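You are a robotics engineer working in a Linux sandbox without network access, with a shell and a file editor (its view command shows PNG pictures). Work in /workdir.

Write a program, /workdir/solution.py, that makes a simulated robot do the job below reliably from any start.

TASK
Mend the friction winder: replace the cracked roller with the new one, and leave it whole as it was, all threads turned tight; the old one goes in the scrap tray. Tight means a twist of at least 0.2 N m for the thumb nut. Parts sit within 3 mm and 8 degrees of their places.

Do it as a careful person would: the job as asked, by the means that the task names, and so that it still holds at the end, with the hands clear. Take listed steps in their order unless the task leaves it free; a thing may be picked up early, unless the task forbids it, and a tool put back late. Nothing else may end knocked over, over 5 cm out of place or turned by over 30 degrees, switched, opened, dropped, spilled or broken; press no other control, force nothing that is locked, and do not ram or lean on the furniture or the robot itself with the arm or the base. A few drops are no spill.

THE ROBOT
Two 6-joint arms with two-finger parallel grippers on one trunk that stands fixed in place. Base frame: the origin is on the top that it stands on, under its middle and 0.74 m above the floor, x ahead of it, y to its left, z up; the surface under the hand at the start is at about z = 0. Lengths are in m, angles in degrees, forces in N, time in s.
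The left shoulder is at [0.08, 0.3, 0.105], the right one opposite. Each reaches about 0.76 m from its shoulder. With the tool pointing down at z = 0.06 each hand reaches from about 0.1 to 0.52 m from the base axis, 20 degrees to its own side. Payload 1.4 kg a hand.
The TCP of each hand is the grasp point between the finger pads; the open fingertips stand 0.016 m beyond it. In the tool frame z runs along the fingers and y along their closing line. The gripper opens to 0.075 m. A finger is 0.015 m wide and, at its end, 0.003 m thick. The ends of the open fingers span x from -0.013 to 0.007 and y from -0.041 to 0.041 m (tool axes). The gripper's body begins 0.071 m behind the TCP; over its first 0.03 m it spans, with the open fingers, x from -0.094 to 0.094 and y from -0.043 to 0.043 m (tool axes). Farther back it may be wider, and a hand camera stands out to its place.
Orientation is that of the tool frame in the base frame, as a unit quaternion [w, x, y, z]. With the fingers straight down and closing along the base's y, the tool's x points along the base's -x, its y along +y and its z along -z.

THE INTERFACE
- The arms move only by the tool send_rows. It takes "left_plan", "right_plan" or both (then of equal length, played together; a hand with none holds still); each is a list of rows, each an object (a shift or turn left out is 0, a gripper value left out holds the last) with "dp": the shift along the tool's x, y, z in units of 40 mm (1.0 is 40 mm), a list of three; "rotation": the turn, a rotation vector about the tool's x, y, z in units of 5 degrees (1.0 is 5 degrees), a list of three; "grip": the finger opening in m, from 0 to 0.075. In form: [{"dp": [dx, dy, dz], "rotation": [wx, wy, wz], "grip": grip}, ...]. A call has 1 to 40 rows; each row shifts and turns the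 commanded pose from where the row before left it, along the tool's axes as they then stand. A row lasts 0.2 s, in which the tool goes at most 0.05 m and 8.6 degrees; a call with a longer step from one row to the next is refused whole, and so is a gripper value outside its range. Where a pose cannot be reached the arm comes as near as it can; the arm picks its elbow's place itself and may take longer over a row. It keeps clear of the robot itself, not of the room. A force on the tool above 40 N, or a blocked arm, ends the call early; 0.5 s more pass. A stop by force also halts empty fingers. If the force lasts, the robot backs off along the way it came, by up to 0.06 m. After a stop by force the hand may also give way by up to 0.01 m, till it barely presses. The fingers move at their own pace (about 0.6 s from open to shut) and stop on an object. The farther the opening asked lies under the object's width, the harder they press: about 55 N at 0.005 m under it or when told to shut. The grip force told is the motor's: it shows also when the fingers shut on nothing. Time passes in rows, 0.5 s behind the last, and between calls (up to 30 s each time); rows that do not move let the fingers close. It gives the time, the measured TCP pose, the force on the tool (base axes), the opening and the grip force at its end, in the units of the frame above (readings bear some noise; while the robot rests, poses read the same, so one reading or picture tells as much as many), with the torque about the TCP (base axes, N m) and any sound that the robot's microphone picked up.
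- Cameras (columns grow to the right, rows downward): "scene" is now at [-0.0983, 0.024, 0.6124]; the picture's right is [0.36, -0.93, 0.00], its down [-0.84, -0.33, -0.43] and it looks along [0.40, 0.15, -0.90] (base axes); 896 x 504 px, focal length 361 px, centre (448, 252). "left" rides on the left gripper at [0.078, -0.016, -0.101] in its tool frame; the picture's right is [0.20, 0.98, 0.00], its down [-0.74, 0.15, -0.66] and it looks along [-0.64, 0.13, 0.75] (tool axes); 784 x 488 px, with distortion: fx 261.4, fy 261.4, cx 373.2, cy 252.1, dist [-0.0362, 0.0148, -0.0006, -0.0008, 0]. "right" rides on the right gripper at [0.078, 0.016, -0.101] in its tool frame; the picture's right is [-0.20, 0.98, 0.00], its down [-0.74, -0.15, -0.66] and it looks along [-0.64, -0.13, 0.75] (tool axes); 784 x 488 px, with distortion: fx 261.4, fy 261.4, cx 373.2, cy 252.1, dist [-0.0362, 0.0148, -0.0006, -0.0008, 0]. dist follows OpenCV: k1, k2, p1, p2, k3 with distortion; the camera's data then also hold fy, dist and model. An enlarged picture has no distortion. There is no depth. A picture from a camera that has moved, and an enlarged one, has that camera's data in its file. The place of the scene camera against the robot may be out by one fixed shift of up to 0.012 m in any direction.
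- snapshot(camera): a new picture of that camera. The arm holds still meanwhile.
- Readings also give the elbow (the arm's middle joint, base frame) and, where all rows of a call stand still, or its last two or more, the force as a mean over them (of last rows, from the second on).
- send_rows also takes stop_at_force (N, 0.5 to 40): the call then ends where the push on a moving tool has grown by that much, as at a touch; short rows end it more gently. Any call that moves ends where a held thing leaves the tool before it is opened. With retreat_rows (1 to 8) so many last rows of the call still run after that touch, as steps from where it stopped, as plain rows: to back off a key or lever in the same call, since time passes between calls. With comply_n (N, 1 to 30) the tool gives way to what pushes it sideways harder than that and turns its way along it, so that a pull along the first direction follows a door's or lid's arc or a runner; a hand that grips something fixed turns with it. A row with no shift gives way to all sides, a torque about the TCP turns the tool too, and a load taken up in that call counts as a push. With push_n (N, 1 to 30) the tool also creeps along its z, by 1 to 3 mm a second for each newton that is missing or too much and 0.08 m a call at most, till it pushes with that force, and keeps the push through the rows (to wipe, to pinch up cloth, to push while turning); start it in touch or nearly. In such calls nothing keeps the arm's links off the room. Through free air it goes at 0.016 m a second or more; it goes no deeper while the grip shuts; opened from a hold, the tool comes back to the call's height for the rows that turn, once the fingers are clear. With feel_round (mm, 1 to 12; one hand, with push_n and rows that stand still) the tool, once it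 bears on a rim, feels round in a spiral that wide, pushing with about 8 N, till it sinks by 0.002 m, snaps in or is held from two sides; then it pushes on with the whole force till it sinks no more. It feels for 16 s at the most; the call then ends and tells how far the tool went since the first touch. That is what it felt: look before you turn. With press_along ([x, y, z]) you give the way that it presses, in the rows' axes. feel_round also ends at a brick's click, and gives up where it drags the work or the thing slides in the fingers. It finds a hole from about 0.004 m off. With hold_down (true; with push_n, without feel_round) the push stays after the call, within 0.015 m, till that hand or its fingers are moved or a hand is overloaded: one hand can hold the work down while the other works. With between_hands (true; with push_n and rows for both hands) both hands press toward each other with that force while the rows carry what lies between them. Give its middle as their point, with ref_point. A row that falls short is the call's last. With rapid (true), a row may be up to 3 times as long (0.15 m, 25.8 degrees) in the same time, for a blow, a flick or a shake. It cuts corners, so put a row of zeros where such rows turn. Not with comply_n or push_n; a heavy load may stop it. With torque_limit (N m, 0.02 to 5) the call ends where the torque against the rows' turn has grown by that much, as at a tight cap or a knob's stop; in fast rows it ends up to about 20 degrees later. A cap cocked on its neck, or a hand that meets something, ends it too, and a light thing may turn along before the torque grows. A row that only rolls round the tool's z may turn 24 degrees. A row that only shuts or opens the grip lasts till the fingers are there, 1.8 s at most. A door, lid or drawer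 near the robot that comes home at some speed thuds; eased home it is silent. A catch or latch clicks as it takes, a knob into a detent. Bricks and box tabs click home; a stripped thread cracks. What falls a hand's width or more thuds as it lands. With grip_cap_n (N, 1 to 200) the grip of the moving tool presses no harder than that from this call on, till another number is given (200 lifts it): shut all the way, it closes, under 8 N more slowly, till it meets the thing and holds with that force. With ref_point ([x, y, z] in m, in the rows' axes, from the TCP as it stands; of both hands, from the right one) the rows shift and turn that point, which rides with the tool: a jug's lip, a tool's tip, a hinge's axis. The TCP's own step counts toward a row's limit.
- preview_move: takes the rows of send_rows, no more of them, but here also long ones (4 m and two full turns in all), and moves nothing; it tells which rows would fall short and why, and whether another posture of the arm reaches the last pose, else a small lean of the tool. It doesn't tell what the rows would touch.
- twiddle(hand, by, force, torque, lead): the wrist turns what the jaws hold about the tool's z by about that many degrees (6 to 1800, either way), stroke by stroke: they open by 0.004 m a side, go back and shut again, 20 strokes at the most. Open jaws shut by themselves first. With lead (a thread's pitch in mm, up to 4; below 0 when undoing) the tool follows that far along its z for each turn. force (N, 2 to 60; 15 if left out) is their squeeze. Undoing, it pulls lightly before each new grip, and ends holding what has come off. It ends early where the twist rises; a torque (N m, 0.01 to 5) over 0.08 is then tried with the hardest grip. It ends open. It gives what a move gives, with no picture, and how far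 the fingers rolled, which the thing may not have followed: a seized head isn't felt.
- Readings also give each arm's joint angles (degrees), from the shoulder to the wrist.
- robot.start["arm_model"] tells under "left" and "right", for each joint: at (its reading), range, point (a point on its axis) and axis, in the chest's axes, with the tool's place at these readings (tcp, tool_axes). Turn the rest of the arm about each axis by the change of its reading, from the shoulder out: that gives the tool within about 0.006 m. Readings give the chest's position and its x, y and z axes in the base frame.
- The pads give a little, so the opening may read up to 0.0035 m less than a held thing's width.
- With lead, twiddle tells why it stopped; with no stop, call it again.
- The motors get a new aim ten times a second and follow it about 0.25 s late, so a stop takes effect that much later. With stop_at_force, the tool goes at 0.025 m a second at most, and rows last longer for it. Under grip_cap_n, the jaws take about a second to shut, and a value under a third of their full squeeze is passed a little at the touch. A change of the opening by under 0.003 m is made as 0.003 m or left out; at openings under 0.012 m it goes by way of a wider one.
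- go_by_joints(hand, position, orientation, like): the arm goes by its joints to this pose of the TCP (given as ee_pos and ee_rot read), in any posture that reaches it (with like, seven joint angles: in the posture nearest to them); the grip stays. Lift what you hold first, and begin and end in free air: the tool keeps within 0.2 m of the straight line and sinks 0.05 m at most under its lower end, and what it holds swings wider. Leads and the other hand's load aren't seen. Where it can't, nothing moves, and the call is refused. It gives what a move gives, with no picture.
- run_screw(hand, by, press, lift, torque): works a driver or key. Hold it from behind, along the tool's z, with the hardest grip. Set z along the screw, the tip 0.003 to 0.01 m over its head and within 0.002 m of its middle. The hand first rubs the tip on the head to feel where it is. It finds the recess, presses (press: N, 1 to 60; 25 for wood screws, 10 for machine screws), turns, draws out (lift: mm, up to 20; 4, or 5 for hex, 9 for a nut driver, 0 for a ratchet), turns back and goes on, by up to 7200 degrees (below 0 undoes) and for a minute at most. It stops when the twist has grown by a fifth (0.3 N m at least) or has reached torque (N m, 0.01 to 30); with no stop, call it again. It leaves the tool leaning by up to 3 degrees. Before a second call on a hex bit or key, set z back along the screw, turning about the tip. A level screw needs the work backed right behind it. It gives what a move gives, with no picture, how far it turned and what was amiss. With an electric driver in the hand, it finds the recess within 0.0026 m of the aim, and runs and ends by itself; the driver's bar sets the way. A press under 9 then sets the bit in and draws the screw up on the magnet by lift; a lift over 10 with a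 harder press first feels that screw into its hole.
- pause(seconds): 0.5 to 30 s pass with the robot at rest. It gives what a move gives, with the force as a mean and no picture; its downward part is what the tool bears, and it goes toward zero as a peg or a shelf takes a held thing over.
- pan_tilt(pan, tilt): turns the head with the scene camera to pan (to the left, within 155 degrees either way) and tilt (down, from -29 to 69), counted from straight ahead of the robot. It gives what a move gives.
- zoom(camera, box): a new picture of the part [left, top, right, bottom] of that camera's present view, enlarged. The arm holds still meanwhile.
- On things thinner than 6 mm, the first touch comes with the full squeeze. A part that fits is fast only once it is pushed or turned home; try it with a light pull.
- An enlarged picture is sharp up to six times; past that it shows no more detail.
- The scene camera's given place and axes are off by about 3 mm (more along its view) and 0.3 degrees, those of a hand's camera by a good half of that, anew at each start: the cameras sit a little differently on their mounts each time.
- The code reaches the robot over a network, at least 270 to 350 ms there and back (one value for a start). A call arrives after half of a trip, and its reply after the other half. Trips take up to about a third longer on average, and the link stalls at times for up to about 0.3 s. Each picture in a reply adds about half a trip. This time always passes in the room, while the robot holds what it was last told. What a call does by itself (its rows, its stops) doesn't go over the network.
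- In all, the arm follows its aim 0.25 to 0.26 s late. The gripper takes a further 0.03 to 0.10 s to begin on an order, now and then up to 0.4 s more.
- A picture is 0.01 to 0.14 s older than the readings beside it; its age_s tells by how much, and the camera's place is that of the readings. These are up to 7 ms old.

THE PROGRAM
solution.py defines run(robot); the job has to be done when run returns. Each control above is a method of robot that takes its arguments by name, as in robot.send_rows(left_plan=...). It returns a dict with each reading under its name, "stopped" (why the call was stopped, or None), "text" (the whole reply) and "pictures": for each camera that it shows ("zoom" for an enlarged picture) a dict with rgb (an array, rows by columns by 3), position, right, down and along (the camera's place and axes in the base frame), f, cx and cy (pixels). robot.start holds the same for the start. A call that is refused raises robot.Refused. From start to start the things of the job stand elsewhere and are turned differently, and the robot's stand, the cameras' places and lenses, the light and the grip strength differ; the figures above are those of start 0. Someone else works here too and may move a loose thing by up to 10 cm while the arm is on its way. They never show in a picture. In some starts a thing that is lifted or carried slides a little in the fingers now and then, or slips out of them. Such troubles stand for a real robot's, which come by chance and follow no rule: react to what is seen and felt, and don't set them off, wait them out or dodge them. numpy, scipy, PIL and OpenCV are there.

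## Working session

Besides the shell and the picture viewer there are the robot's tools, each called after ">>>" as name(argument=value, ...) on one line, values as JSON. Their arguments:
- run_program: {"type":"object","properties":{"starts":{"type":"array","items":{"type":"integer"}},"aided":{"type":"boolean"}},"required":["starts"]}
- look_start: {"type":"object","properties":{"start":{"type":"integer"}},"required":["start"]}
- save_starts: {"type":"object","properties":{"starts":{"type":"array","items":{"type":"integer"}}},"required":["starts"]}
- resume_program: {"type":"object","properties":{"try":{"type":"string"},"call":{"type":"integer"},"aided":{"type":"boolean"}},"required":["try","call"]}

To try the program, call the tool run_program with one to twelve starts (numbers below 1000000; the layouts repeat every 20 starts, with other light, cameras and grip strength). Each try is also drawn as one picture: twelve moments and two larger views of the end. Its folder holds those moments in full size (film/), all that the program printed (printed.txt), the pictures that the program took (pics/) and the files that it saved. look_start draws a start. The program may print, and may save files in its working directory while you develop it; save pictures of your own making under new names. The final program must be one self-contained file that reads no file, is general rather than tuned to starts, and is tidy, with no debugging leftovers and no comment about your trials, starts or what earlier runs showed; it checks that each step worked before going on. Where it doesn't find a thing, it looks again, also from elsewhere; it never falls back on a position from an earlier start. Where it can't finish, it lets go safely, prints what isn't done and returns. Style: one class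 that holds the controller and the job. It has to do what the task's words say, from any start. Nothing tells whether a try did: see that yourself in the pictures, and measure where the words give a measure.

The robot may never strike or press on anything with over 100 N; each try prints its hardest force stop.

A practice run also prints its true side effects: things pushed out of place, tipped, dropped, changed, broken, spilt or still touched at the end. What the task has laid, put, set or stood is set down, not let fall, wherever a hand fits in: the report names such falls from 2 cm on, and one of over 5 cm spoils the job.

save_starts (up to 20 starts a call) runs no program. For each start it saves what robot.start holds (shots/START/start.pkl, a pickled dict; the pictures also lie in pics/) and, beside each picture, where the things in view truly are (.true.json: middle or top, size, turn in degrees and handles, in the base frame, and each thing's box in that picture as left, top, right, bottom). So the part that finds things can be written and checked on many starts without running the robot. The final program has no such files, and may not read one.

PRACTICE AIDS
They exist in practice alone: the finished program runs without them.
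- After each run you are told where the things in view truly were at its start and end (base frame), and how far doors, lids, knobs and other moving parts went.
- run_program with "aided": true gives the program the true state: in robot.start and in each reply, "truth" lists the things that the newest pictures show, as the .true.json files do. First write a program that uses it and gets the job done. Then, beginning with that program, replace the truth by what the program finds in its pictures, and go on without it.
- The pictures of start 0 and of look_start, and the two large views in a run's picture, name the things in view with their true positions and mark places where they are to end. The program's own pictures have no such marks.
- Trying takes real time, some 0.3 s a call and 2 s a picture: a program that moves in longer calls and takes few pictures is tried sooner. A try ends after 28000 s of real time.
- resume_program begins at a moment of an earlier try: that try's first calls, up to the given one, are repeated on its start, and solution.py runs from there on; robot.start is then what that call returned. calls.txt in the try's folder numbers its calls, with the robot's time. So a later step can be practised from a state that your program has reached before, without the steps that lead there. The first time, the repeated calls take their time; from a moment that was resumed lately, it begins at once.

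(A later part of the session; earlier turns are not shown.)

```bash
cd /workdir; cat src/f_job.py src/z_dev.py dev/y1.py
```

```text
    # ------------------------------------------------------------ taking hold and letting go

    @staticmethod
    def grasp_of(part, spin, tilt):
        """A tool pose in the part's axes that has the fingertips at its contact point."""
        return downward(part.contact, spin, tilt) @ pose((0, 0, -11))

    def seats(self, part):
        """The poses in which the part may sit on the winder."""
        turns = range(0, 360, 15) if len(part.spins) > 2 else [0]
        return [part.seat @ pose(turn=(0, 0, angle)) for angle in turns]

    def choose_grasp(self, part, goals):
        """The most upright grasp that leaves the hand room, both where the part is and at one of the goals."""
        obstacles, width = self.obstacles(part), part.width + OPENING
        bearing = self.bearing(part.pose)
        best = 0.2, None
        for extra in (0, 10, -10, 20, 30):
            grasps = [self.grasp_of(part, spin, part.tilt + extra) for spin in part.spins]
            for grasp in sorted(grasps, key=lambda grasp: abs(wrapped(heading(part.pose @ grasp) - bearing))):
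                merit = self.ease(part.pose @ grasp, width, obstacles, part.rise + 10 if part.state == "seated" else 15)
                if goals and merit > best[0]:
                    merit = min(merit, self.choose_goal(part, inv(grasp), goals, part.rise + 10)[0])
                if merit >= 1:
                    return grasp
                best = max(best, (merit, grasp), key=lambda entry: entry[0])
        if best[1] is None:
            raise RuntimeError(f"the hand can't get at the {part.name}")
        return best[1]

    def choose_goal(self, part, in_hand, goals, rise, obstacles=None):
        """The ease and the pose of the goal at which the hand, holding the part so, is best off."""
        obstacles, best = obstacles or self.obstacles(part), (-99, None)
        for goal in sorted(goals, key=lambda goal: abs(wrapped(heading(goal @ inv(in_hand)) - self.bearing(goal)))):
            merit = self.ease(goal @ inv(in_hand), part.width + OPENING, obstacles, rise)
            best = max(best, (merit, goal), key=lambda entry: entry[0])
            if merit >= 1:
                break
        return best

    def bearing(self, at):
        reach = at[:2, 3] - self.hand.points[0, :2]
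        return np.degrees(np.arctan2(reach[1], reach[0]))

    def hover(self, part, tool):
        """The tool's pose raised till the fingertips are above the part."""
        return self.lifted(tool, max(tool[2, 3] + 25, place(part.pose, part.shape.corners)[:, 2].max() + 28))

    def reach_for(self, part, grasp):
        """Puts the open fingers round the part."""
        self.travel(self.hover(part, part.pose @ grasp), part.width + OPENING)
        seen = self.take_bearings()
        if part.state == "seated" and not seen:
            raise RuntimeError("the winder isn't where it was")
        if part.state != "seated" and not self.locate(part):
            raise LookupError(f"the {part.name} isn't where it was")
        self.move(self.hover(part, part.pose @ grasp), raised(part.pose @ grasp, 8), stride=12.0)
        self.settle(part.pose @ grasp, 1.0)

    def close_on(self, part):
        self.grip(0)
        if abs(self.hand.width - part.width) > 4:
            self.grip(part.width + OPENING)
            raise LookupError(f"the fingers didn't get the {part.name}")
        part.in_hand = inv(self.true_pose()) @ part.pose
        part.in_hand[1, 3] -= place(part.in_hand, part.contact)[1]
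        part.state, self.held = "held", part

    def let_go(self, state):
        """Takes the strain off the held part and opens the fingers."""
        part, tool = self.held, self.true_pose()
        part.pose, part.state, self.held = tool @ part.in_hand, state, None
        self.strain(tool)
        self.grip(part.width + OPENING)

    def back_off(self, part):
        self.move(raised(self.true_pose(), 12), self.hover(part, self.true_pose()), stride=12.0)

    def lower(self, target, push=5.5):
        """Lets the tool down to target till it presses by push (mm of lag). Returns how far short it stays."""
        aim = self.true_pose()[2, 3] - target[2, 3]
        while aim > -push - 3 and self.lag()[2] > -push:
            aim -= 4
            self.strain(raised(target, aim), stride=2.0)
        return self.true_pose()[2, 3] - target[2, 3]

    def draw_off(self, part):
        """Draws the held part straight up till it is clear of its peg."""
        seated = part.seat @ pose(turn=(0, 0, heading(self.true_pose() @ part.in_hand) - heading(part.seat))) @ inv(part.in_hand)
        aim = self.true_pose()[2, 3] - seated[2, 3]
        while self.true_pose()[2, 3] - seated[2, 3] < part.rise + 5:
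            if self.lag()[2] > 34:
                self.strain(seated)
                raise RuntimeError(f"the {part.name} doesn't come off")
            aim += 5
            self.strain(raised(seated, aim), stride=2.5)
        self.move(self.true_pose())

    # ------------------------------------------------------------ the nuts

    def stroke_ends(self, nut):
        """The tool's least and greatest yaw between which it can turn the nut."""
        middle = 15 * round(self.bearing(nut.seat) / 15)
        ends = [middle, middle]
        for _ in range(6):
            for end, step in enumerate((-15, 15)):
                tool = upright(nut.seat[:3, 3]) @ self.grasp_of(nut, ends[end] + step, 0)
                if min(self.room(tool), self.room(raised(tool, nut.rise + 8))) > 1.5:
                    ends[end] += step
        if ends[1] - ends[0] < 45:
            raise RuntimeError(f"the {nut.name} is out of reach")
        return ends

    def winding(self, nut, tool, angle, step=8.0, lead=True):
        """The tool's poses as it turns by angle about the nut's stud, following the thread."""
        axis = pose(nut.seat[:3, 3])
        return [axis @ upright((0, 0, lead * PITCH * turn / 360), turn) @ inv(axis) @ tool
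                for turn in np.linspace(0, angle, 1 + int(np.ceil(abs(angle) / step)))[1:]]

    def comes_off(self):
        """Tries the held nut with a light pull; if it is fast, the hand goes back."""
        tool = self.true_pose()
        self.strain(raised(tool, 9))
        if self.true_pose()[2, 3] > tool[2, 3] + 3:
            return True
        self.strain(tool)
        return False

    def regrip(self, nut, yaw, height):
        """Opens, swings the hand to this yaw and takes the nut anew, which stands so high over its seat."""
        self.let_go("turning")
        nut.pose = raised(nut.seat, height)
        tool = upright(nut.pose[:3, 3]) @ self.grasp_of(nut, yaw, 0)
        path = self.winding(nut, tool, yaw + wrapped(heading(self.true_pose()) - self.bearing(nut.seat))
                            - wrapped(yaw - self.bearing(nut.seat)) - yaw, 15.0, False)
        self.send([self.chain(self.angles_for(at))[0] for at in path[::-1] + [tool] * 2], rapid=True)
        self.hand.command = self.hand.reading
        self.take_bearings()
        self.settle(tool, 1.1)
        self.close_on(nut)

    def unscrew(self, nut):
        low, high = self.stroke_ends(nut)
        self.reach_for(nut, pose(turn=(0, 0, -heading(nut.pose))) @ self.grasp_of(nut, low, 0))
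        self.close_on(nut)
        height = max(0.0, nut.pose[2, 3] - nut.seat[2, 3])
        for _ in range(int(12 * 360 / (high - low))):
            self.strain(*self.winding(nut, self.true_pose(), high - low))
            height = min(height + PITCH * (high - low) / 360, THREAD)
            if height > THREAD / 2 and self.comes_off():
                return
            self.regrip(nut, low, height)
        raise RuntimeError(f"the {nut.name} doesn't come off")

    def screw_on(self, nut):
        low, high = self.stroke_ends(nut)
        for _ in range(4):
            turn = high - heading(nut.seat @ inv(nut.in_hand))
            self.put_on(nut, nut.seat @ pose(turn=(0, 0, turn)), THREAD + 3)
            self.strain(*self.winding(nut, raised(self.true_pose(), -5), low - high))
            if not self.comes_off():
                break
        else:
            raise RuntimeError(f"the {nut.name} doesn't take its thread")
        height, running = THREAD - PITCH * (high - low) / 360, []
        for _ in range(int(12 * 360 / (high - low))):
            self.regrip(nut, high, height)
            if self.strain(*self.winding(nut, self.true_pose(), low - high), torque_limit=0.22):
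                if self.tighten(nut, low, np.median(running or [0.05])):
                    return
            else:
                running.append(self.hand.twist)
            height = max(height - PITCH * (high - low) / 360, 0)
        raise RuntimeError(f"the {nut.name} doesn't come tight")

    def tighten(self, nut, low, running):
        """Turns the nut on in small steps, as far as yaw low, till its twist is well over what is asked."""
        firm = 0
        for tool in self.winding(nut, self.true_pose(), min(wrapped(low - 5 - heading(self.true_pose()), 400), -3), 2.5):
            self.strain(tool)
            firm += self.hand.twist - running > TWIST
            if firm == 2:
                return True
        return False

    # ------------------------------------------------------------ the steps

    def fetch(self, part, goals=()):
        """Gets the part into the hand, off the winder or off the table."""
        if part.shape is NUT and part.state != "loose":
            self.unscrew(part)
            self.draw_off(part)
            return
        seated = part.state == "seated"
        self.reach_for(part, self.choose_grasp(part, goals))
        self.close_on(part)
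        if seated:
            self.draw_off(part)
        else:
            self.move(raised(self.true_pose(), 15), stride=8.0)

    def spots(self, part, obstacles):
        """Places of bare table, the nearest first, each with the poses in which the part fits there."""
        points = TABLE[::7, ::7][self.bare[::7, ::7] > 24]
        turns = [upright((0, 0, 0), yaw) @ part.rest for yaw in range(0, 360, 15)]
        outline = part.shape.cloud[::4]
        for point in points[np.argsort(norm(points - part.seat[:3, 3], axis=1))]:
            poses = [pose(point) @ turn for turn in turns]
            poses = [at for at in poses if self.bare[cells(place(at, outline))].min() > 14]
            poses = [at for at in poses if self.gap(obstacles, place(at, outline)) > 28]
            if poses:
                yield poses

    def park(self, part):
        """Takes the part off the winder and sets it down on bare table."""
        self.fetch(part)
        self.check_grasp()
        obstacles, best = self.obstacles(), (0.2, None)
        for poses in islice(self.spots(part, obstacles), 120):
            best = max(best, self.choose_goal(part, part.in_hand, poses, 30, obstacles), key=lambda entry: entry[0])
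            if best[0] >= 1:
                break
        if best[1] is None:
            raise RuntimeError(f"there is no place to put the {part.name}")
        self.travel(raised(best[1] @ inv(part.in_hand), 16))
        self.check_grasp()
        self.set_down(part, best[1])

    def set_down(self, part, goal):
        self.settle(raised(goal @ inv(part.in_hand), 7), 2.0)
        if self.lower(goal @ inv(part.in_hand), 4.0) > 8:
            raise RuntimeError(f"something lies where the {part.name} was to go")
        self.let_go("loose")
        part.pose = raised(part.pose, goal[2, 3] - part.pose[2, 3])
        self.back_off(part)
        self.locate(part)

    def scrap(self, roller):
        """Takes the cracked roller off its pin and lays it in the scrap tray."""
        self.fetch(roller)
        self.check_grasp()
        tray = self.parts["scrap tray"]
        for height in (75, 50):
            tool = self.lifted(downward(tray.pose[:3, 3], self.bearing(tray.pose)), height + 25)
            self.travel(tool)
            self.find_tray(self.picture(self.hand.name))
            tray = self.parts["scrap tray"]
        tool = self.lifted(downward(tray.pose[:3, 3], self.bearing(tray.pose)), 40)
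        lying = place(tool @ roller.in_hand, roller.shape.corners)
        goal = pose((*(tray.pose[:2, 3] - lying[:, :2].mean(0)), TRAY_FLOOR - lying[:, 2].min())) @ tool @ roller.in_hand
        self.move(self.lifted(goal @ inv(roller.in_hand), 70))
        self.set_down(roller, goal)

    def put_on(self, part, goal, within):
        """Lowers the held part over its peg till it stands within so much of goal."""
        self.travel(raised(goal @ inv(part.in_hand), part.rise + 9))
        for _ in range(8):
            self.take_bearings()
            self.check_grasp()
            tool = goal @ inv(part.in_hand)
            self.settle(raised(tool, part.rise + 3), 0.6)
            if self.lower(tool) < within:
                return
            self.move(raised(self.true_pose(), 3), raised(tool, part.rise + 6), stride=4.0)
        raise RuntimeError(f"the {part.name} doesn't go on")

    def fit(self, part):
        """Puts the part in its place on the winder and makes it fast."""
        self.fetch(part, self.seats(part))
        self.check_grasp()
        if part.shape is NUT:
            self.screw_on(part)
        else:
            goal = self.choose_goal(part, part.in_hand, self.seats(part), part.rise + 10)[1]
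            pushed = part.shape in (CONE, CRANK)
            self.put_on(part, goal, part.rise - 4 if pushed else 2.5)
            if pushed:
                self.lower(goal @ inv(part.in_hand), 32)
        self.let_go("turning")
        self.back_off(part)
        self.take_bearings()
        part.pose = part.seat
        self.locate(part, (1, 1, 3, 1, 1, 3))
        part.pose, part.state = part.seat, "seated"

    def calibrate(self):
        """Learns the hand's camera and the arm's errors from a few looks at the winder."""
        for number, (shift, turn) in enumerate((((25, 110), -25), ((0, 60), 10), ((0, 0), -45))):
            at = pose(self.winder[:3, 3] + (*shift, 0))
            self.travel(self.lifted(downward(at[:3, 3], self.bearing(at) + turn), 170), 50)
            if number == 0:
                self.find_fingers()
            self.take_bearings(rough=number < 2)

    def prepare(self):
        for name in ("right", "left"):
            self.hand = self.hands[name]
            self.withdraw()
        self.survey()
        self.calibrate()



# ======== development only
import pickle, os, time, traceback
np.set_printoptions(precision=2, suppress=True, linewidth=220)
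class Counter:
    def __init__(s, robot): s._r = robot; s.n = 0; s.start = robot.start; s.Refused = robot.Refused; s.truth = robot.start.get('truth'); s.last = None
    def __getattr__(s, name):
        f = getattr(s._r, name)
        def g(**kw):
            r = f(**kw); s.n += 1; s.last = r
            if r.get('truth'): s.truth = r['truth']
            return r
        return g
LOG = []
def _wrap(name):
    f = globals()[name]
    def g(view, *a, **k):
        _wrap.depth += 1
        try: r = f(view, *a, **k)
        finally: _wrap.depth -= 1
        if _wrap.depth == 0: LOG.append((name[0], getattr(view, 'index', -1), r))
        return r
    globals()[name] = g
_wrap.depth = 0; _wrap('align'); _wrap('search')
TRUE = {'cone': 'yarn cone', 'crank': 'winder crank', 'crank-end nut': 'thumb nut', 'cone-end nut': 'thumb nut', 'bar': 'bridge bar', 'base': 'winder base', 'wheel': 'drive wheel'}
def say(*a):
    with open('log.txt', 'a') as f: print(*a, file=f)
class Dev(Mender):
    def __init__(s, robot):
        s.views = []; s.depth = 0
        super().__init__(Counter(robot))
    def picture(s, camera, *a, **k):
        v = super().picture(camera, *a, **k); v.index = len(s.views)
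        cv2.imwrite('v%03d.png' % v.index, s.robot.last['pictures']['zoom']['rgb'][:, :, ::-1])
        d = {k: x for k, x in vars(v).items() if k not in ('smooth', 'gripper')}
        s.views.append(dict(d, camera=camera, call=s.robot.n, width=s.hand.width, mount=s.hand.mount, angles=s.hand.angles, truth=s.robot.truth, held=s.held and s.held.name, winder=s.winder,
                            parts={n: (p.state, p.pose, getattr(p, 'in_hand', None)) for n, p in s.parts.items()}))
        return v
    def dump(s): pickle.dump(s.views, open('views.pkl', 'wb'))
    def checkpoint(s, name):
        st = {k: v for k, v in vars(s).items() if k not in ('robot', 'views')}
        st['parts'] = {n: SimpleNamespace(**{k: x for k, x in vars(p).items() if k != 'shape'}) for n, p in s.parts.items()}; st['held'] = s.held and s.held.name
        pickle.dump((st, {k: v for k, v in s.robot.start.items()}, s.robot.n), open('cp_%s.pkl' % name.replace(' ', '_'), 'wb')); say('CHECKPOINT', name, s.robot.n); s.dump()
    @classmethod
    def restore(cls, robot, path):
        st, start, n = pickle.load(open(path, 'rb')); s = cls.__new__(cls); vars(s).update(st); s.views = []
        for k, p in s.parts.items():
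            if k in KINDS: vars(p).update({**KINDS[k], 'seat': s.winder @ KINDS[k]['seat']})
            else: p.shape = TRAY
        s.held = s.held and s.parts[s.held]
        s.robot = Counter(robot); s.robot.start = start; s.robot.n = n
        return s
    def things(s):
        t = s.robot.truth or []; return t['things'] if isinstance(t, dict) else t
    def true(s, name):
        return [(np.array(o['centre']) * 1000, o['yaw'], o['tilt']) for o in s.things() if o['name'] == TRUE.get(name, name)]
    def against(s, part):
        """estimate minus truth, both against the winder"""
        b = s.true('base'); t = s.true(part.name)
        if b: s.last_base = b
        b = getattr(s, 'last_base', None)
        if not (b and t): return ''
        W = upright((*b[0][0][:2], 0), b[0][1] + 90); c = part.shape.corners; mid = place(inv(s.winder) @ part.pose, (c.min(0) + c.max(0)) / 2)
        e = min(t, key=lambda o: norm(place(inv(W), o[0]) - mid))
        return 'est %s lean %.1f err %s true tilt %s' % (mid.round(1), lean(part.pose), (mid - place(inv(W), e[0])).round(1), e[2])
    def extra(s):
        return [l for l in s.reply['text'].split('\n') if not l.startswith(('clock', 'left_', 'right_', 'chest', 'head', 'left joints allow', 'right joints allow'))] or ''
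    def send(s, commands, grip=None, **k):
        try: return super().send(commands, grip, **k)
        finally:
            h = s.hand; t = inv(s.winder) @ s.true_pose(); r = s.reply
            say('      . %d t%.0f n%d' % (s.robot.n, r['clock'], len(commands)), t[:3, 3].round(1), 'y%.1f l%.1f' % (heading(t), 180 - lean(t)), 'lag', s.lag().round(1), 'Fz %.0f Tz %.2f w%.1f' % (r[h.name + '_ft_force'][2], h.twist, h.width), s.extra())
def _trace(name):
    f = getattr(Mender, name)
    def g(s, *a, **k):
        names = [x.name for x in a if hasattr(x, 'name')]; del LOG[:]; looks = name in ('take_bearings', 'locate', 'check_grasp', 'find_fingers', 'find_winder', 'find_tray')
        if not looks: say(' ' * s.depth + name, *names)
        s.depth += 1; t0 = time.time()
        try: r = f(s, *a, **k)
        finally: s.depth -= 1
        if looks:
            part = s.held if name == 'check_grasp' else a[0] if name == 'locate' else None
            say(' ' * s.depth + name, *names, r if isinstance(r, bool) else '', *['%s v%d %.2f n%d %s' % (n, i, x.score, x.count, x.change.round(1)) for n, i, x in LOG], s.against(part) if part else '')
            if s.views: s.views[-1]['fits'] = [(n, x) for n, i, x in LOG]; s.views[-1]['what'] = (name, part and part.name)
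        return r
    setattr(Dev, name, g)
for _n in ('take_bearings locate check_grasp find_fingers find_winder find_tray survey reach_for draw_off unscrew screw_on tighten park scrap set_down put_on fit lower comes_off recover seek hold_winder').split():
    if hasattr(Mender, _n): _trace(_n)
def run(robot):
    m=Dev(robot)
    try: body(m)
    except Exception: say(traceback.format_exc()); print(traceback.format_exc()[-300:])
    finally: m.dump()
def body(m):
    m.prepare(); m.checkpoint('cal')
    say(m.winder[:3,3],heading(m.winder),m.true('base'),m.parts['scrap tray'].pose[:3,3],m.true('scrap tray'),m.hand.errors)
    for n in ('cone','crank'):
        m.park(m.parts[n]); m.checkpoint('off '+n)
```

```bash
cd /workdir; cat runs/016_start0/log.txt | head -150; ls runs/016_start0 runs/016_start0/film; cat dev/s1.py dev/sheet.py
```

```text
      . 1 t1 n2 [ 397.3 -297.8  170.1] y-0.1 l8.2 lag [ 0.9  1.   2.8 -0.  -0.6  0. ] Fz -0 Tz 0.02 w75.1 
      . 2 t6 n18 [ 122.6 -530.7  170. ] y-75.2 l0.8 lag [-2.7  0.7 -0.   0.1  0.8  0.2] Fz 1 Tz -0.03 w75.1 
      . 3 t7 n2 [398.4 296.3 165.6] y-0.3 l8.1 lag [-0.6  0.   2.7  0.  -0.6  0.1] Fz -2 Tz -0.03 w75.1 
      . 4 t11 n18 [120.7 531.8 168.2] y74.8 l0.7 lag [-0.8 -1.8  1.8 -0.1  0.7  0.2] Fz 1 Tz 0.00 w75.1 
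survey
 find_winder True s v1 0.50 n1580 [-0.8  2.8 -1.9 -0.1  0.2  0. ] s v1 0.91 n1592 [ 0.6 -2.8 -1.7  0.1 -0.2  0. ] 
 find_tray True 
      . 8 t22 n29 [ 25.9 109.4 171.1] y-36.3 l0.2 lag [-0.9  0.6 -1.1  0.2 -0.1 -0.8] Fz 1 Tz 0.01 w50.0 
find_fingers True s v2 0.85 n137 [-1.7 -1.   0.3 -0.1 -0.   0. ] 
take_bearings True s v3 0.81 n1542 [-8.9  5.9 -0.8 -2.   0.3 -1.6] 
      . 11 t27 n5 [ -2.4  60.8 170.5] y-16.5 l0.2 lag [ 2.5 -0.7 -0.5 -0.1 -0.2  0.2] Fz 1 Tz -0.03 w50.0 
take_bearings True s v4 0.86 n1487 [ 0.4 -0.6 -0.1  0.1 -0.2 -0. ] 
      . 13 t33 n14 [ -0.4   0.3 169.3] y-83.4 l0.2 lag [ 0.4 -0.3  0.7 -0.2  0.1 -0.1] Fz -3 Tz 0.02 w50.0 
take_bearings True a v5 0.86 n1294 [ 2.5  1.2 -0.9 -0.2 -0.3  0.1] 
CHECKPOINT cal 14
[258.62 142.18   0.  ] 0.03123788005135078 [(array([270., 140.,  32.]), -90.0, 0)] [ 230.42 -118.25    0.  ] [(array([ 236., -122.,   14.]), -67.0, 0)] [-0.59  0.32  0.06  0.45 -2.12 -2.53 -8.62  3.23  0.56  0.09 -0.35  0.37 -1.26  0.32  0.01  0.04  0.04  0.02  0.    0.03  0.01  0.05 -0.01  0.05]
park cone
 reach_for cone
      . 15 t36 n9 [  0.9 -44.8 151.6] y-45.3 l0.4 lag [-0.9  1.3 -0.6  0.3  0.3  0.3] Fz 2 Tz -0.01 w52.9 
  take_bearings True a v6 0.83 n1313 [ 0.4 -0.5 -0.7  0.1 -0.1 -0.1] 
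      . 17 t39 n5 [ -0.2 -43.7 113.6] y-45.1 l0.4 lag [ 0.2  0.2 -0.6 -0.3 -0.4  0.1] Fz 2 Tz -0.02 w52.9 
      . 18 t40 n3 [ -0.2 -43.4 103.7] y-45.0 l0.4 lag [ 0.2 -0.1  1.3 -0.3 -0.2 -0. ] Fz 2 Tz -0.01 w52.9 
      . 19 t42 n2 [ -0.  -42.9 103.7] y-45.0 l0.4 lag [-0.2 -0.5  0.   0.1 -0.1 -0. ] Fz 1 Tz 0.01 w37.0 
 draw_off cone
      . 20 t43 n3 [ -0.4 -42.8 104.3] y-45.0 l0.6 lag [ 0.1 -0.3  4.4 -0.2 -0.1 -0. ] Fz -2 Tz 0.02 w37.0 
      . 21 t44 n2 [ -0.5 -42.4 104.6] y-45.0 l0.9 lag [ 0.3 -0.7  9.1 -0.4 -0.3 -0. ] Fz -8 Tz 0.03 w37.0 
      . 22 t46 n3 [ -0.9 -42.2 104.9] y-45.0 l0.9 lag [ 0.7 -0.8 13.8 -0.4 -0.3 -0. ] Fz -14 Tz 0.01 w37.0 
      . 23 t47 n3 [ -0.9 -42.5 117.5] y-45.0 l0.3 lag [ 0.6 -0.6  6.2  0.   0.1  0. ] Fz -3 Tz -0.03 w37.0 ['heard: pop']
      . 24 t49 n3 [  0.4 -42.8 126.9] y-45.0 l0.1 lag [-0.7 -0.4  1.8  0.2  0.3  0. ] Fz -2 Tz -0.01 w37.0 
      . 25 t50 n1 [  1.6 -42.8 126.4] y-44.9 l0.4 lag [-1.2  0.   0.5  0.3  0.2 -0.1] Fz 0 Tz 0.03 w37.0 
 check_grasp  a v7 0.86 n228 [-0.4 -0.   0.4  0.1 -0.5  0. ] est [  2.1 -43.4 108.4] lean 1.2 err [ 1.1  0.6 -0.6] true tilt 1
      . 27 t53 n10 [-119.3  -38.8   74.2] y-59.7 l0.5 lag [ 0.3 -0.7 -3.1  0.4  0.2 -0.3] Fz 3 Tz 0.03 w37.0 
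 check_grasp  a v8 0.86 n228 [-0.  0. -0. -0. -0. -0.] est [-119.7  -38.9   56.7] lean 0.4 err [-0.7 -0.9 -0.3] true tilt 0
 set_down cone
      . 29 t55 n4 [-119.5  -39.4   62. ] y-60.2 l1.2 lag [ 0.5 -0.   0.1 -0.3 -0.1  0.2] Fz -1 Tz 0.08 w37.0 
  lower
      . 30 t57 n3 [-118.3  -39.9   58.3] y-60.1 l1.0 lag [-0.7  0.4 -0.3 -0.1  0.1  0. ] Fz 0 Tz 0.05 w37.0 
      . 31 t58 n2 [-119.1  -39.4   54.9] y-60.1 l1.0 lag [ 0.1 -0.1 -0.9 -0.1  0.1  0. ] Fz 1 Tz -0.03 w37.0 
      . 32 t59 n2 [-118.9  -39.5   54.6] y-60.1 l1.0 lag [-0.1 -0.  -4.6 -0.1  0.1  0. ] Fz 3 Tz 0.03 w37.0 
      . 33 t61 n2 [-119.1  -39.3   54.9] y-60.1 l1.0 lag [ 0.2 -0.2 -0.3  0.  -0.   0. ] Fz 1 Tz 0.05 w37.0 
      . 34 t62 n2 [-119.   -39.3   54.8] y-60.1 l1.0 lag [ 0.1 -0.2 -0.2  0.  -0.   0. ] Fz 0 Tz 0.00 w51.8 
      . 35 t64 n5 [-119.   -38.9   98. ] y-60.1 l1.3 lag [ 0.  -0.3  4.  -0.3 -0.2 -0. ] Fz -2 Tz 0.00 w51.8 
  locate cone True s v9 0.85 n260 [-0.2  1.2  0.3 -0.   0.   0. ] est [-118.7  -38.9   37.3] lean 0.0 err [ 0.3 -0.9  0.3] true tilt 0
CHECKPOINT off cone 36
park crank
 reach_for crank
      . 37 t68 n9 [ -1.9  25.2 133.6] y-89.9 l14.6 lag [ 2.   2.  -2.6  0.4  0.1 -0.1] Fz 0 Tz 0.02 w40.0 
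  take_bearings True a v10 0.90 n1379 [ 2.   0.2  0.8  0.2  0.4 -0.1] 
      . 39 t70 n6 [ 2.  28.2 85. ] y-90.3 l14.8 lag [-2.  -1.  -2.4  0.2  0.1  0.3] Fz 1 Tz 0.02 w40.0 
      . 40 t72 n3 [-0.2 28.4 73.7] y-90.0 l15.2 lag [ 0.2 -1.2  0.9 -0.2 -0.3 -0. ] Fz -1 Tz -0.01 w40.0 
      . 41 t73 n1 [-0.4 27.9 74. ] y-90.1 l15.4 lag [ 0.4 -0.7  0.6 -0.4  0.   0.1] Fz -2 Tz -0.01 w40.0 
      . 42 t74 n2 [-0.2 27.7 74. ] y-90.2 l15.2 lag [-0.2  0.2  0.   0.2 -0.   0.1] Fz 1 Tz -0.01 w25.1 
 draw_off crank
      . 43 t76 n3 [-0.3 27.6 74.5] y-90.0 l15.2 lag [ 0.3  0.1  4.5  0.   0.  -0.2] Fz -2 Tz -0.03 w25.1 
      . 44 t77 n2 [-0.2 27.8 79.1] y-90.0 l15.3 lag [ 0.2 -0.1  4.9 -0.1 -0.1 -0.2] Fz -2 Tz 0.01 w25.1 
      . 45 t78 n2 [-0.4 27.5 83.7] y-90.0 l15.3 lag [ 0.4  0.2  5.3 -0.1 -0.1 -0.2] Fz -2 Tz 0.00 w25.1 
      . 46 t80 n2 [-0.5 27.5 84.1] y-90.0 l15.3 lag [ 0.5  0.2  9.9 -0.1 -0.1 -0.2] Fz -6 Tz -0.04 w25.1 
      . 47 t81 n2 [-0.4 27.6 84.2] y-90.0 l15.4 lag [ 0.4  0.1 14.8 -0.2 -0.3 -0.2] Fz -12 Tz -0.05 w25.1 
      . 48 t82 n2 [-1.  25.  85.6] y-89.5 l14.7 lag [ 1.1  2.7 18.4  0.6 -0.5 -0.6] Fz -15 Tz -0.03 w25.1 
      . 49 t83 n2 [  0.8  22.9 106.2] y-89.4 l13.9 lag [-0.7  4.8  2.9  1.4  0.5 -0.7] Fz -0 Tz 0.01 w25.1 ['heard: pop']
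      . 50 t84 n1 [  1.   22.5 105.6] y-89.1 l13.6 lag [-0.1  0.4  0.6  0.3 -0.  -0.3] Fz -2 Tz 0.07 w25.1 
 check_grasp  a v11 0.56 n108 [-1.4 -0.3 -1.1 -0.   0.1 -0.8] s v11 0.60 n105 [-0.5 -0.7 -2.   2.   1.8 -0.7] est [  0.3  37.3 108.6] lean 1.7 err [-2.4 -2.7  0.6] true tilt 1
      . 52 t88 n9 [-103.4   42.9   44.3] y-91.2 l18.8 lag [-1.  -0.6 -0.6 -0.1  0.4  0.3] Fz 1 Tz 0.07 w25.1 
 check_grasp  a v12 0.58 n108 [ 0.   0.1 -0.4  0.2 -0.2 -0.3] s v12 0.60 n106 [ 1.1 -0.4 -1.3  1.7  1.8 -0.2] est [-103.7   57.7   39.1] lean 34.0 err [-2.8 -7.1  1.1] true tilt 33
 set_down crank
      . 54 t90 n3 [-103.7   42.3   34. ] y-91.2 l18.8 lag [-0.7 -0.2  0.3  0.1  0.1  0. ] Fz 1 Tz -0.02 w25.1 
  lower
      . 55 t92 n3 [-104.    42.4   30.4] y-91.2 l18.9 lag [-0.4 -0.3 -0.4  0.2  0.2  0.1] Fz 0 Tz -0.04 w25.1 
      . 56 t93 n2 [-104.4   42.4   27.9] y-91.2 l18.8 lag [-0.  -0.3 -1.9  0.1  0.1  0. ] Fz 6 Tz -0.02 w25.1 
      . 57 t94 n2 [-104.4   42.3   27.8] y-91.2 l18.8 lag [-0.1 -0.2 -5.8  0.1  0.1  0. ] Fz 8 Tz -0.03 w25.1 
      . 58 t96 n2 [-104.2   42.5   28. ] y-91.0 l18.8 lag [-0.2 -0.2 -0.2  0.  -0.  -0.2] Fz 2 Tz 0.00 w25.1 
      . 59 t97 n2 [-104.7   42.2   28.1] y-91.0 l18.8 lag [ 0.3  0.1 -0.3  0.  -0.  -0.2] Fz 2 Tz -0.02 w40.0 
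      . 60 t99 n5 [-106.1   42.8   61.6] y-91.0 l18.7 lag [ 1.4 -0.5  2.7 -0.1 -0.1  0. ] Fz -2 Tz 0.02 w40.0 
  locate crank True s v13 0.63 n129 [ 0.   1.6  1.   0.9 -0.5 -1.4] est [-104.1   58.    23.4] lean 33.1 err [-2.2 -7.8  1.4] true tilt 34
CHECKPOINT off crank 61
runs/016_start0:
calls.txt
cp_cal.pkl
cp_off_cone.pkl
cp_off_crank.pkl
film
film.png
log.txt
pics
printed.txt
solution.py
v000.png
v001.png
v002.png
v003.png
v004.png
v005.png
v006.png
v007.png
v008.png
v009.png
v010.png
v011.png
v012.png
v013.png
views.pkl

runs/016_start0/film:
00_0s.png
01_11s.png
02_22s.png
03_33s.png
04_39s.png
05_50s.png
06_55s.png
07_68s.png
08_73s.png
09_84s.png
10_91s.png
11_100s.png
from core import *
from sheet import sheet
import json
def start_view(k):
    s=pickle.load(open(f'../shots/{k}/start.pkl','rb')); p=s['pictures']['scene']
    return SimpleNamespace(rgb=p['rgb'],size=p['rgb'].shape[1::-1],f=p['f'],centre=np.array([p['cx'],p['cy']]),pose=Mender.camera_pose(p),smooth=cv2.GaussianBlur(p['rgb'].astype(np.float32),(0,0),0.8))
def truth(k):
    t=json.load(open(f'../shots/{k}/pics/000_scene.true.json')); return t['things'] if isinstance(t,dict) else t
if __name__=='__main__':
    ims=[]
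    for k in (0,3,4,8,14,10):
        v=start_view(k)
        X,Y=np.meshgrid(np.arange(520,-80,-2.),np.arange(680,-360,-2.),indexing='ij')
        sp=pixels(v,np.stack([X,Y,0*X],-1)).astype(np.float32)
        top=cv2.remap(v.smooth,sp,None,cv2.INTER_LINEAR)
        ims.append(top[:,:,::-1].astype(np.uint8))
    sheet(ims,'/tmp/s.png',3,520)
import sys,cv2,numpy as np
def sheet(files,out,cols=3,w=600,label=True):
    ims=[]
    for f in files:
        im=cv2.imread(f) if isinstance(f,str) else f
        im=cv2.resize(im,(w,int(im.shape[0]*w/im.shape[1])),interpolation=cv2.INTER_AREA)
        if label and isinstance(f,str): cv2.putText(im,f.split('/')[-1][:-4],(3,14),0,0.5,(0,255,255),1)
        ims.append(im)
    h=max(i.shape[0] for i in ims); rows=(len(ims)+cols-1)//cols
    S=np.zeros((rows*h,cols*w,3),np.uint8)
    for k,i in enumerate(ims): S[(k//cols)*h:(k//cols)*h+i.shape[0],(k%cols)*w:(k%cols+1)*w]=i
    cv2.imwrite(out,S)
if __name__=='__main__':
    sheet(sys.argv[4:],sys.argv[1],int(sys.argv[2]),int(sys.argv[3]))
```

View /workdir/start0/pics/000_scene.png

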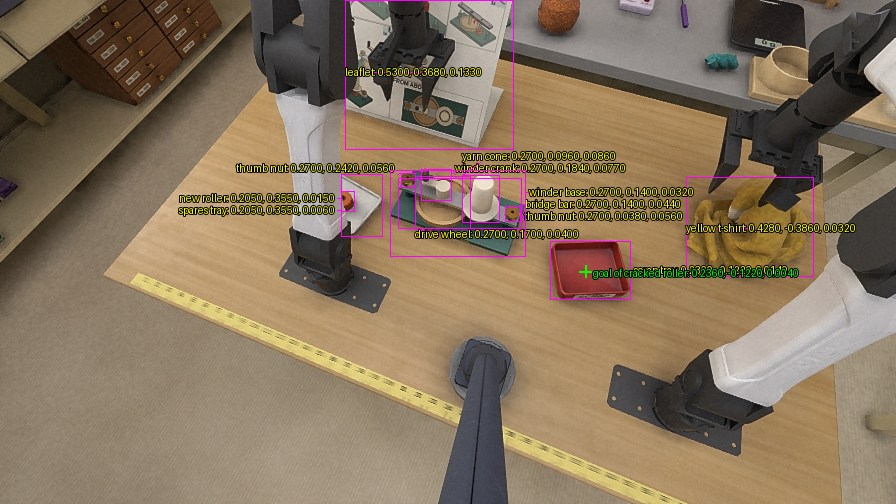

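```bash
cd /workdir/dev; python3 sheet.py /tmp/s.png 2 780 ../runs/016_start0/v010.png ../runs/016_start0/v011.png ../runs/016_start0/v013.png ../runs/017_start1/v011.png; cat vis0.py | head -120
```

```text
import numpy as np, cv2, pickle, os
from scipy.spatial.transform import Rotation as Rot
np.set_printoptions(precision=2,suppress=True,linewidth=200)
def T(R=np.eye(3),p=(0,0,0)):
    M=np.eye(4); M[:3,:3]=R; M[:3,3]=p; return M
def rz(d): return Rot.from_euler('z',d,degrees=True).as_matrix()
def app(M,P): return P@M[:3,:3].T+M[:3,3]
inv=np.linalg.inv
def load(run):
    L=pickle.load(open(run+'/log.pkl','rb'))
    for d in L:
        im=cv2.imread(run+'/'+d['file'])
        if 'dist' in d:
            K=np.array([[d['f'],0,d['cx']],[0,d['f'],d['cy']],[0,0,1]]); im=cv2.undistort(im,K,np.array(d['dist']))
        d['bgr']=im; d['img']=cv2.GaussianBlur(im.astype(np.float32),(0,0),0.7)
        R=np.array([d['right'],d['down'],d['along']]).T; U,_,V=np.linalg.svd(R)
        d['cam']=T(U@V,d['position']); d['tool']=T(d['R'],d['p'])
    return L
def proj(d,Pc):
    return Pc[...,:2]/Pc[...,2:]*d['f']+[d['cx'],d['cy']]
# shapes: ('circ',x,y,z,r) ('seg',p,q) ('side',x,y,z0,z1,r0,r1) ; solids ('cyl',x,y,z0,z1,r0,r1) ('box',lo,hi)
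def samples(edges,eye,ds=0.002,counts=None):
    P=[];D=[];I=[];C=[]
    for k,e in enumerate(edges):
        if e[0]=='circ':
            _,x,y,z,r=e; n=counts[k] if counts else max(16,int(2*np.pi*r/ds)); a=(np.arange(n)+.5)*2*np.pi/n
            p=np.c_[x+r*np.cos(a),y+r*np.sin(a),np.full(n,z)]; d=np.c_[-np.sin(a),np.cos(a),0*a]
        elif e[0]=='seg':
            a,b=np.array(e[1],float),np.array(e[2],float); n=counts[k] if counts else max(2,int(np.linalg.norm(b-a)/ds)); t=(np.arange(n)[:,None]+.5)/n
            p=a+(b-a)*t; d=np.tile((b-a)/np.linalg.norm(b-a),(n,1))
        else:
            _,x,y,z0,z1,r0,r1=e; n=counts[k] if counts else max(2,int((z1-z0)/ds)); t=(np.arange(n)[:,None]+.5)/n
            rho=np.hypot(eye[0]-x,eye[1]-y); c=(r0+(r1-r0)*(eye[2]-z0)/(z1-z0))/max(rho,1e-6)
            az=np.arctan2(eye[1]-y,eye[0]-x); h=np.arccos(np.clip(c,-1,1)); p=[];d=[]
            for s in(1,-1):
                u=np.array([np.cos(az+s*h),np.sin(az+s*h),0]); a=np.array([x,y,z0])+r0*u; b=np.array([x,y,z1])+r1*u
                p.append(a+(b-a)*t); d.append(np.tile(s*(b-a)/np.linalg.norm(b-a),(n,1)))
            p=np.vstack(p);d=np.vstack(d)
        P.append(p);D.append(d);I.append(np.full(len(p),k));C.append(n)
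    return np.vstack(P),np.vstack(D),np.concatenate(I),C
def hidden(solids,eye,P,eps=0.0002):
    V=eye-P; L=np.linalg.norm(V,axis=1); V=V/L[:,None]; out=np.zeros(len(P),bool)
    for s in solids:
        if s[0]=='box':
            lo,hi=np.array(s[1])+eps,np.array(s[2])-eps
            with np.errstate(all='ignore'): a=(lo-P)/V; b=(hi-P)/V
            t0=np.minimum(a,b).max(1); t1=np.maximum(a,b).min(1)
            out|=(t1>np.maximum(t0,0))&(t0<L)
        else:
            _,x,y,z0,z1,r0,r1=s
            a=(z0+eps-P[:,2])/V[:,2]; b=(z1-eps-P[:,2])/V[:,2]; t0=np.maximum(np.minimum(a,b),0); t1=np.minimum(np.maximum(a,b),L)
            k=(r1-r0)/(z1-z0); q=P[:,:2]-[x,y]; rr=r0-eps+k*(P[:,2]-z0); kv=k*V[:,2]
            A=(V[:,:2]**2).sum(1)-kv**2; B=(q*V[:,:2]).sum(1)-rr*kv; Cc=(q**2).sum(1)-rr**2
            tm=np.clip(-B/np.where(np.abs(A)<1e-9,1e-9,A),t0,t1)
            f=np.min([A*t*t+2*B*t+Cc for t in(t0,t1,tm)],0)
            out|=(t1>t0)&(f<0)
    return out
def peaks(img,uv,n,L):
    s=np.arange(-L-1,L+1.01,0.5,dtype=np.float32); t=np.c_[-n[:,1],n[:,0]]
    prof=0
    for o in(-1,0,1):
        g=(uv+o*t)[:,None,:]+s[None,:,None]*n[:,None,:]
        prof=prof+cv2.remap(img,g[...,0].astype(np.float32),g[...,1].astype(np.float32),cv2.INTER_LINEAR,borderMode=cv2.BORDER_REPLICATE)/3
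    G=np.linalg.norm(prof[:,2:]-prof[:,:-2],axis=2); s=s[1:-1]
    a,b,c=G[:,:-2],G[:,1:-1],G[:,2:]
    pk=(b>a)&(b>=c)&(b>4)
    pos=s[1:-1]+0.25*(a-c)/np.minimum(a-2*b+c,-1e-6)
    return pos,np.where(pk,b,0)
def draw(d,uv,out=None,sc=1,col=(255,0,255),im=None):
    if im is None: im=cv2.resize(d['bgr'],None,fx=sc,fy=sc,interpolation=cv2.INTER_CUBIC)
    for p in uv: cv2.circle(im,(int(((p[0]+.5)*sc-.5)*16),int(((p[1]+.5)*sc-.5)*16)),14,col,-1,cv2.LINE_AA,4)
    if out: cv2.imwrite(out,im)
    return im
def boxedges(lo,hi,z):
    c=[(lo[0],lo[1],z),(hi[0],lo[1],z),(hi[0],hi[1],z),(lo[0],hi[1],z)]
    return [('seg',c[i],c[(i+1)%4]) for i in range(4)]
DIM=dict(pz=12,px=58,py=120,wz=30,wr=55,wi=47,bx=15,by=116,nr=12.8,nz=64,nh=3,cf=34,cfz=53,ct=15,cr0=20,cr1=17,crz=120,hr=13,hz=76,kz=103,kr=4.5,ky=64.5,cy=-43.5,bz=48,bb=40,ctz=123)
def winder(D):
    g=type('g',(),{k:v/1000 for k,v in D.items()})
    E=boxedges((-g.px,-g.py),(g.px,g.py),g.pz)+boxedges((-g.bx,-g.by),(g.bx,g.by),g.bz)+boxedges((-g.bx,-g.by),(g.bx,g.by),g.bb)
    E+=[('circ',0,.03,g.wz,g.wr),('circ',0,.03,g.wz,g.wi)]
    S=[('box',(-g.px,-g.py,0),(g.px,g.py,g.pz)),('box',(-g.bx,-g.by,g.bb),(g.bx,g.by,g.bz)),('cyl',0,.03,.014,g.wz,g.wr,g.wr)]
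    for y in(-.102,.102):
        E+=[('circ',0,y,g.nz,g.nh),('circ',0,y,g.nz,g.nr)]; S+=[('cyl',0,y,.053,g.nz,g.nr,g.nr),('cyl',0,y,.012,.053,.009,.009)]
    E+=[('circ',0,g.cy,g.cfz,g.cf),('circ',0,g.cy,g.ctz,g.ct),('side',0,g.cy,g.cfz+.004,g.crz,g.cr0,g.cr1)]
    S+=[('cyl',0,g.cy,.049,g.cfz,g.cf,g.cf),('cyl',0,g.cy,g.cfz,g.crz,g.cr0,g.cr1),('cyl',0,g.cy,g.crz,g.ctz,g.cr1,g.ct)]
    E+=[('circ',0,.03,g.hz,g.hr),('side',0,.03,.05,g.hz,g.hr,g.hr),('circ',0,g.ky,g.kz,g.kr)]
    S+=[('cyl',0,.03,.05,g.hz,g.hr,g.hr),('cyl',0,g.ky,.075,g.kz,.0065,.0065),('box',(-.007,.03,.068),(.007,.071,.075))]
    return E,S
def darkmask(d):
    if 'mask' in d: return d['mask']
    b=cv2.GaussianBlur(d['bgr'],(0,0),1.5).astype(int); mx=b.max(2); mn=b.min(2)
    m=((mx<105)&(mx-mn<18)).astype(np.uint8)
    m=cv2.morphologyEx(m,cv2.MORPH_OPEN,np.ones((3,3)))
    n,lab,st,_=cv2.connectedComponentsWithStats(m); keep=[i for i in range(1,n) if st[i,4]>2500]
    d['mask']=cv2.dilate(np.isin(lab,keep).astype(np.uint8),np.ones((9,9)))>0
    return d['mask']
def setup(d,M,E,S,counts=None,ds=0.002):
    eye=inv(M)[:3,3]; P,D,I,C=samples(E,eye,ds,counts); Pc=app(M,P); uv=proj(d,Pc); t=proj(d,app(M,P+D*1e-4))-uv
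    n=np.c_[t[:,1],-t[:,0]]; n/=np.linalg.norm(n,axis=1)[:,None]+1e-12
    H,W=d['img'].shape[:2]
    ok=~hidden(S,eye,P)&(Pc[:,2]>.02)&(uv[:,0]>8)&(uv[:,0]<W-8)&(uv[:,1]>8)&(uv[:,1]<H-8)
    k=np.where(ok)[0]; ok[k]=~darkmask(d)[uv[k,1].astype(int),uv[k,0].astype(int)]
    return P,Pc,uv,n,ok,I,C
def jac(d,Pc,n,c):
    x,y,z=Pc.T; g=np.c_[n[:,0]/z,n[:,1]/z,-(n[:,0]*x+n[:,1]*y)/z**2]*d['f']
    return np.c_[g,np.cross(Pc-c,g)]
def upd(M,x,c):
    R=Rot.from_rotvec(x[3:]).as_matrix(); return T(R,c-R@c+x[:3])@M
def fit(d,M,E,S,sched=(12,8,5,3,2,1.2,1,.8,.8)):
    for sg in sched:
      for it in range(2):
        P,Pc,uv,n,ok,I,C=setup(d,M,E,S); Pc,uv,n=Pc[ok],uv[ok],n[ok]
        pos,st=peaks(d['img'],uv,n,int(3*sg+1))
        w=np.minimum(st,20)/20*np.exp(-.5*(pos/sg)**2); sw=w.sum(1); r=(w*pos).sum(1)/(sw+1e-9); wt=sw/(sw+.3)
        c=Pc.mean(0); J=jac(d,Pc,n,c); x=np.linalg.solve(J.T@(J*wt[:,None])+np.diag([1e3]*3+[30]*3),J.T@(wt*r)); M=upd(M,x,c)
    return M,wt.mean(),np.sqrt((wt*r*r).sum()/wt.sum()),ok.sum()
def multi(d,M,E,S,rng=(-3,0,3)):
    best=None
    for a in rng:
```

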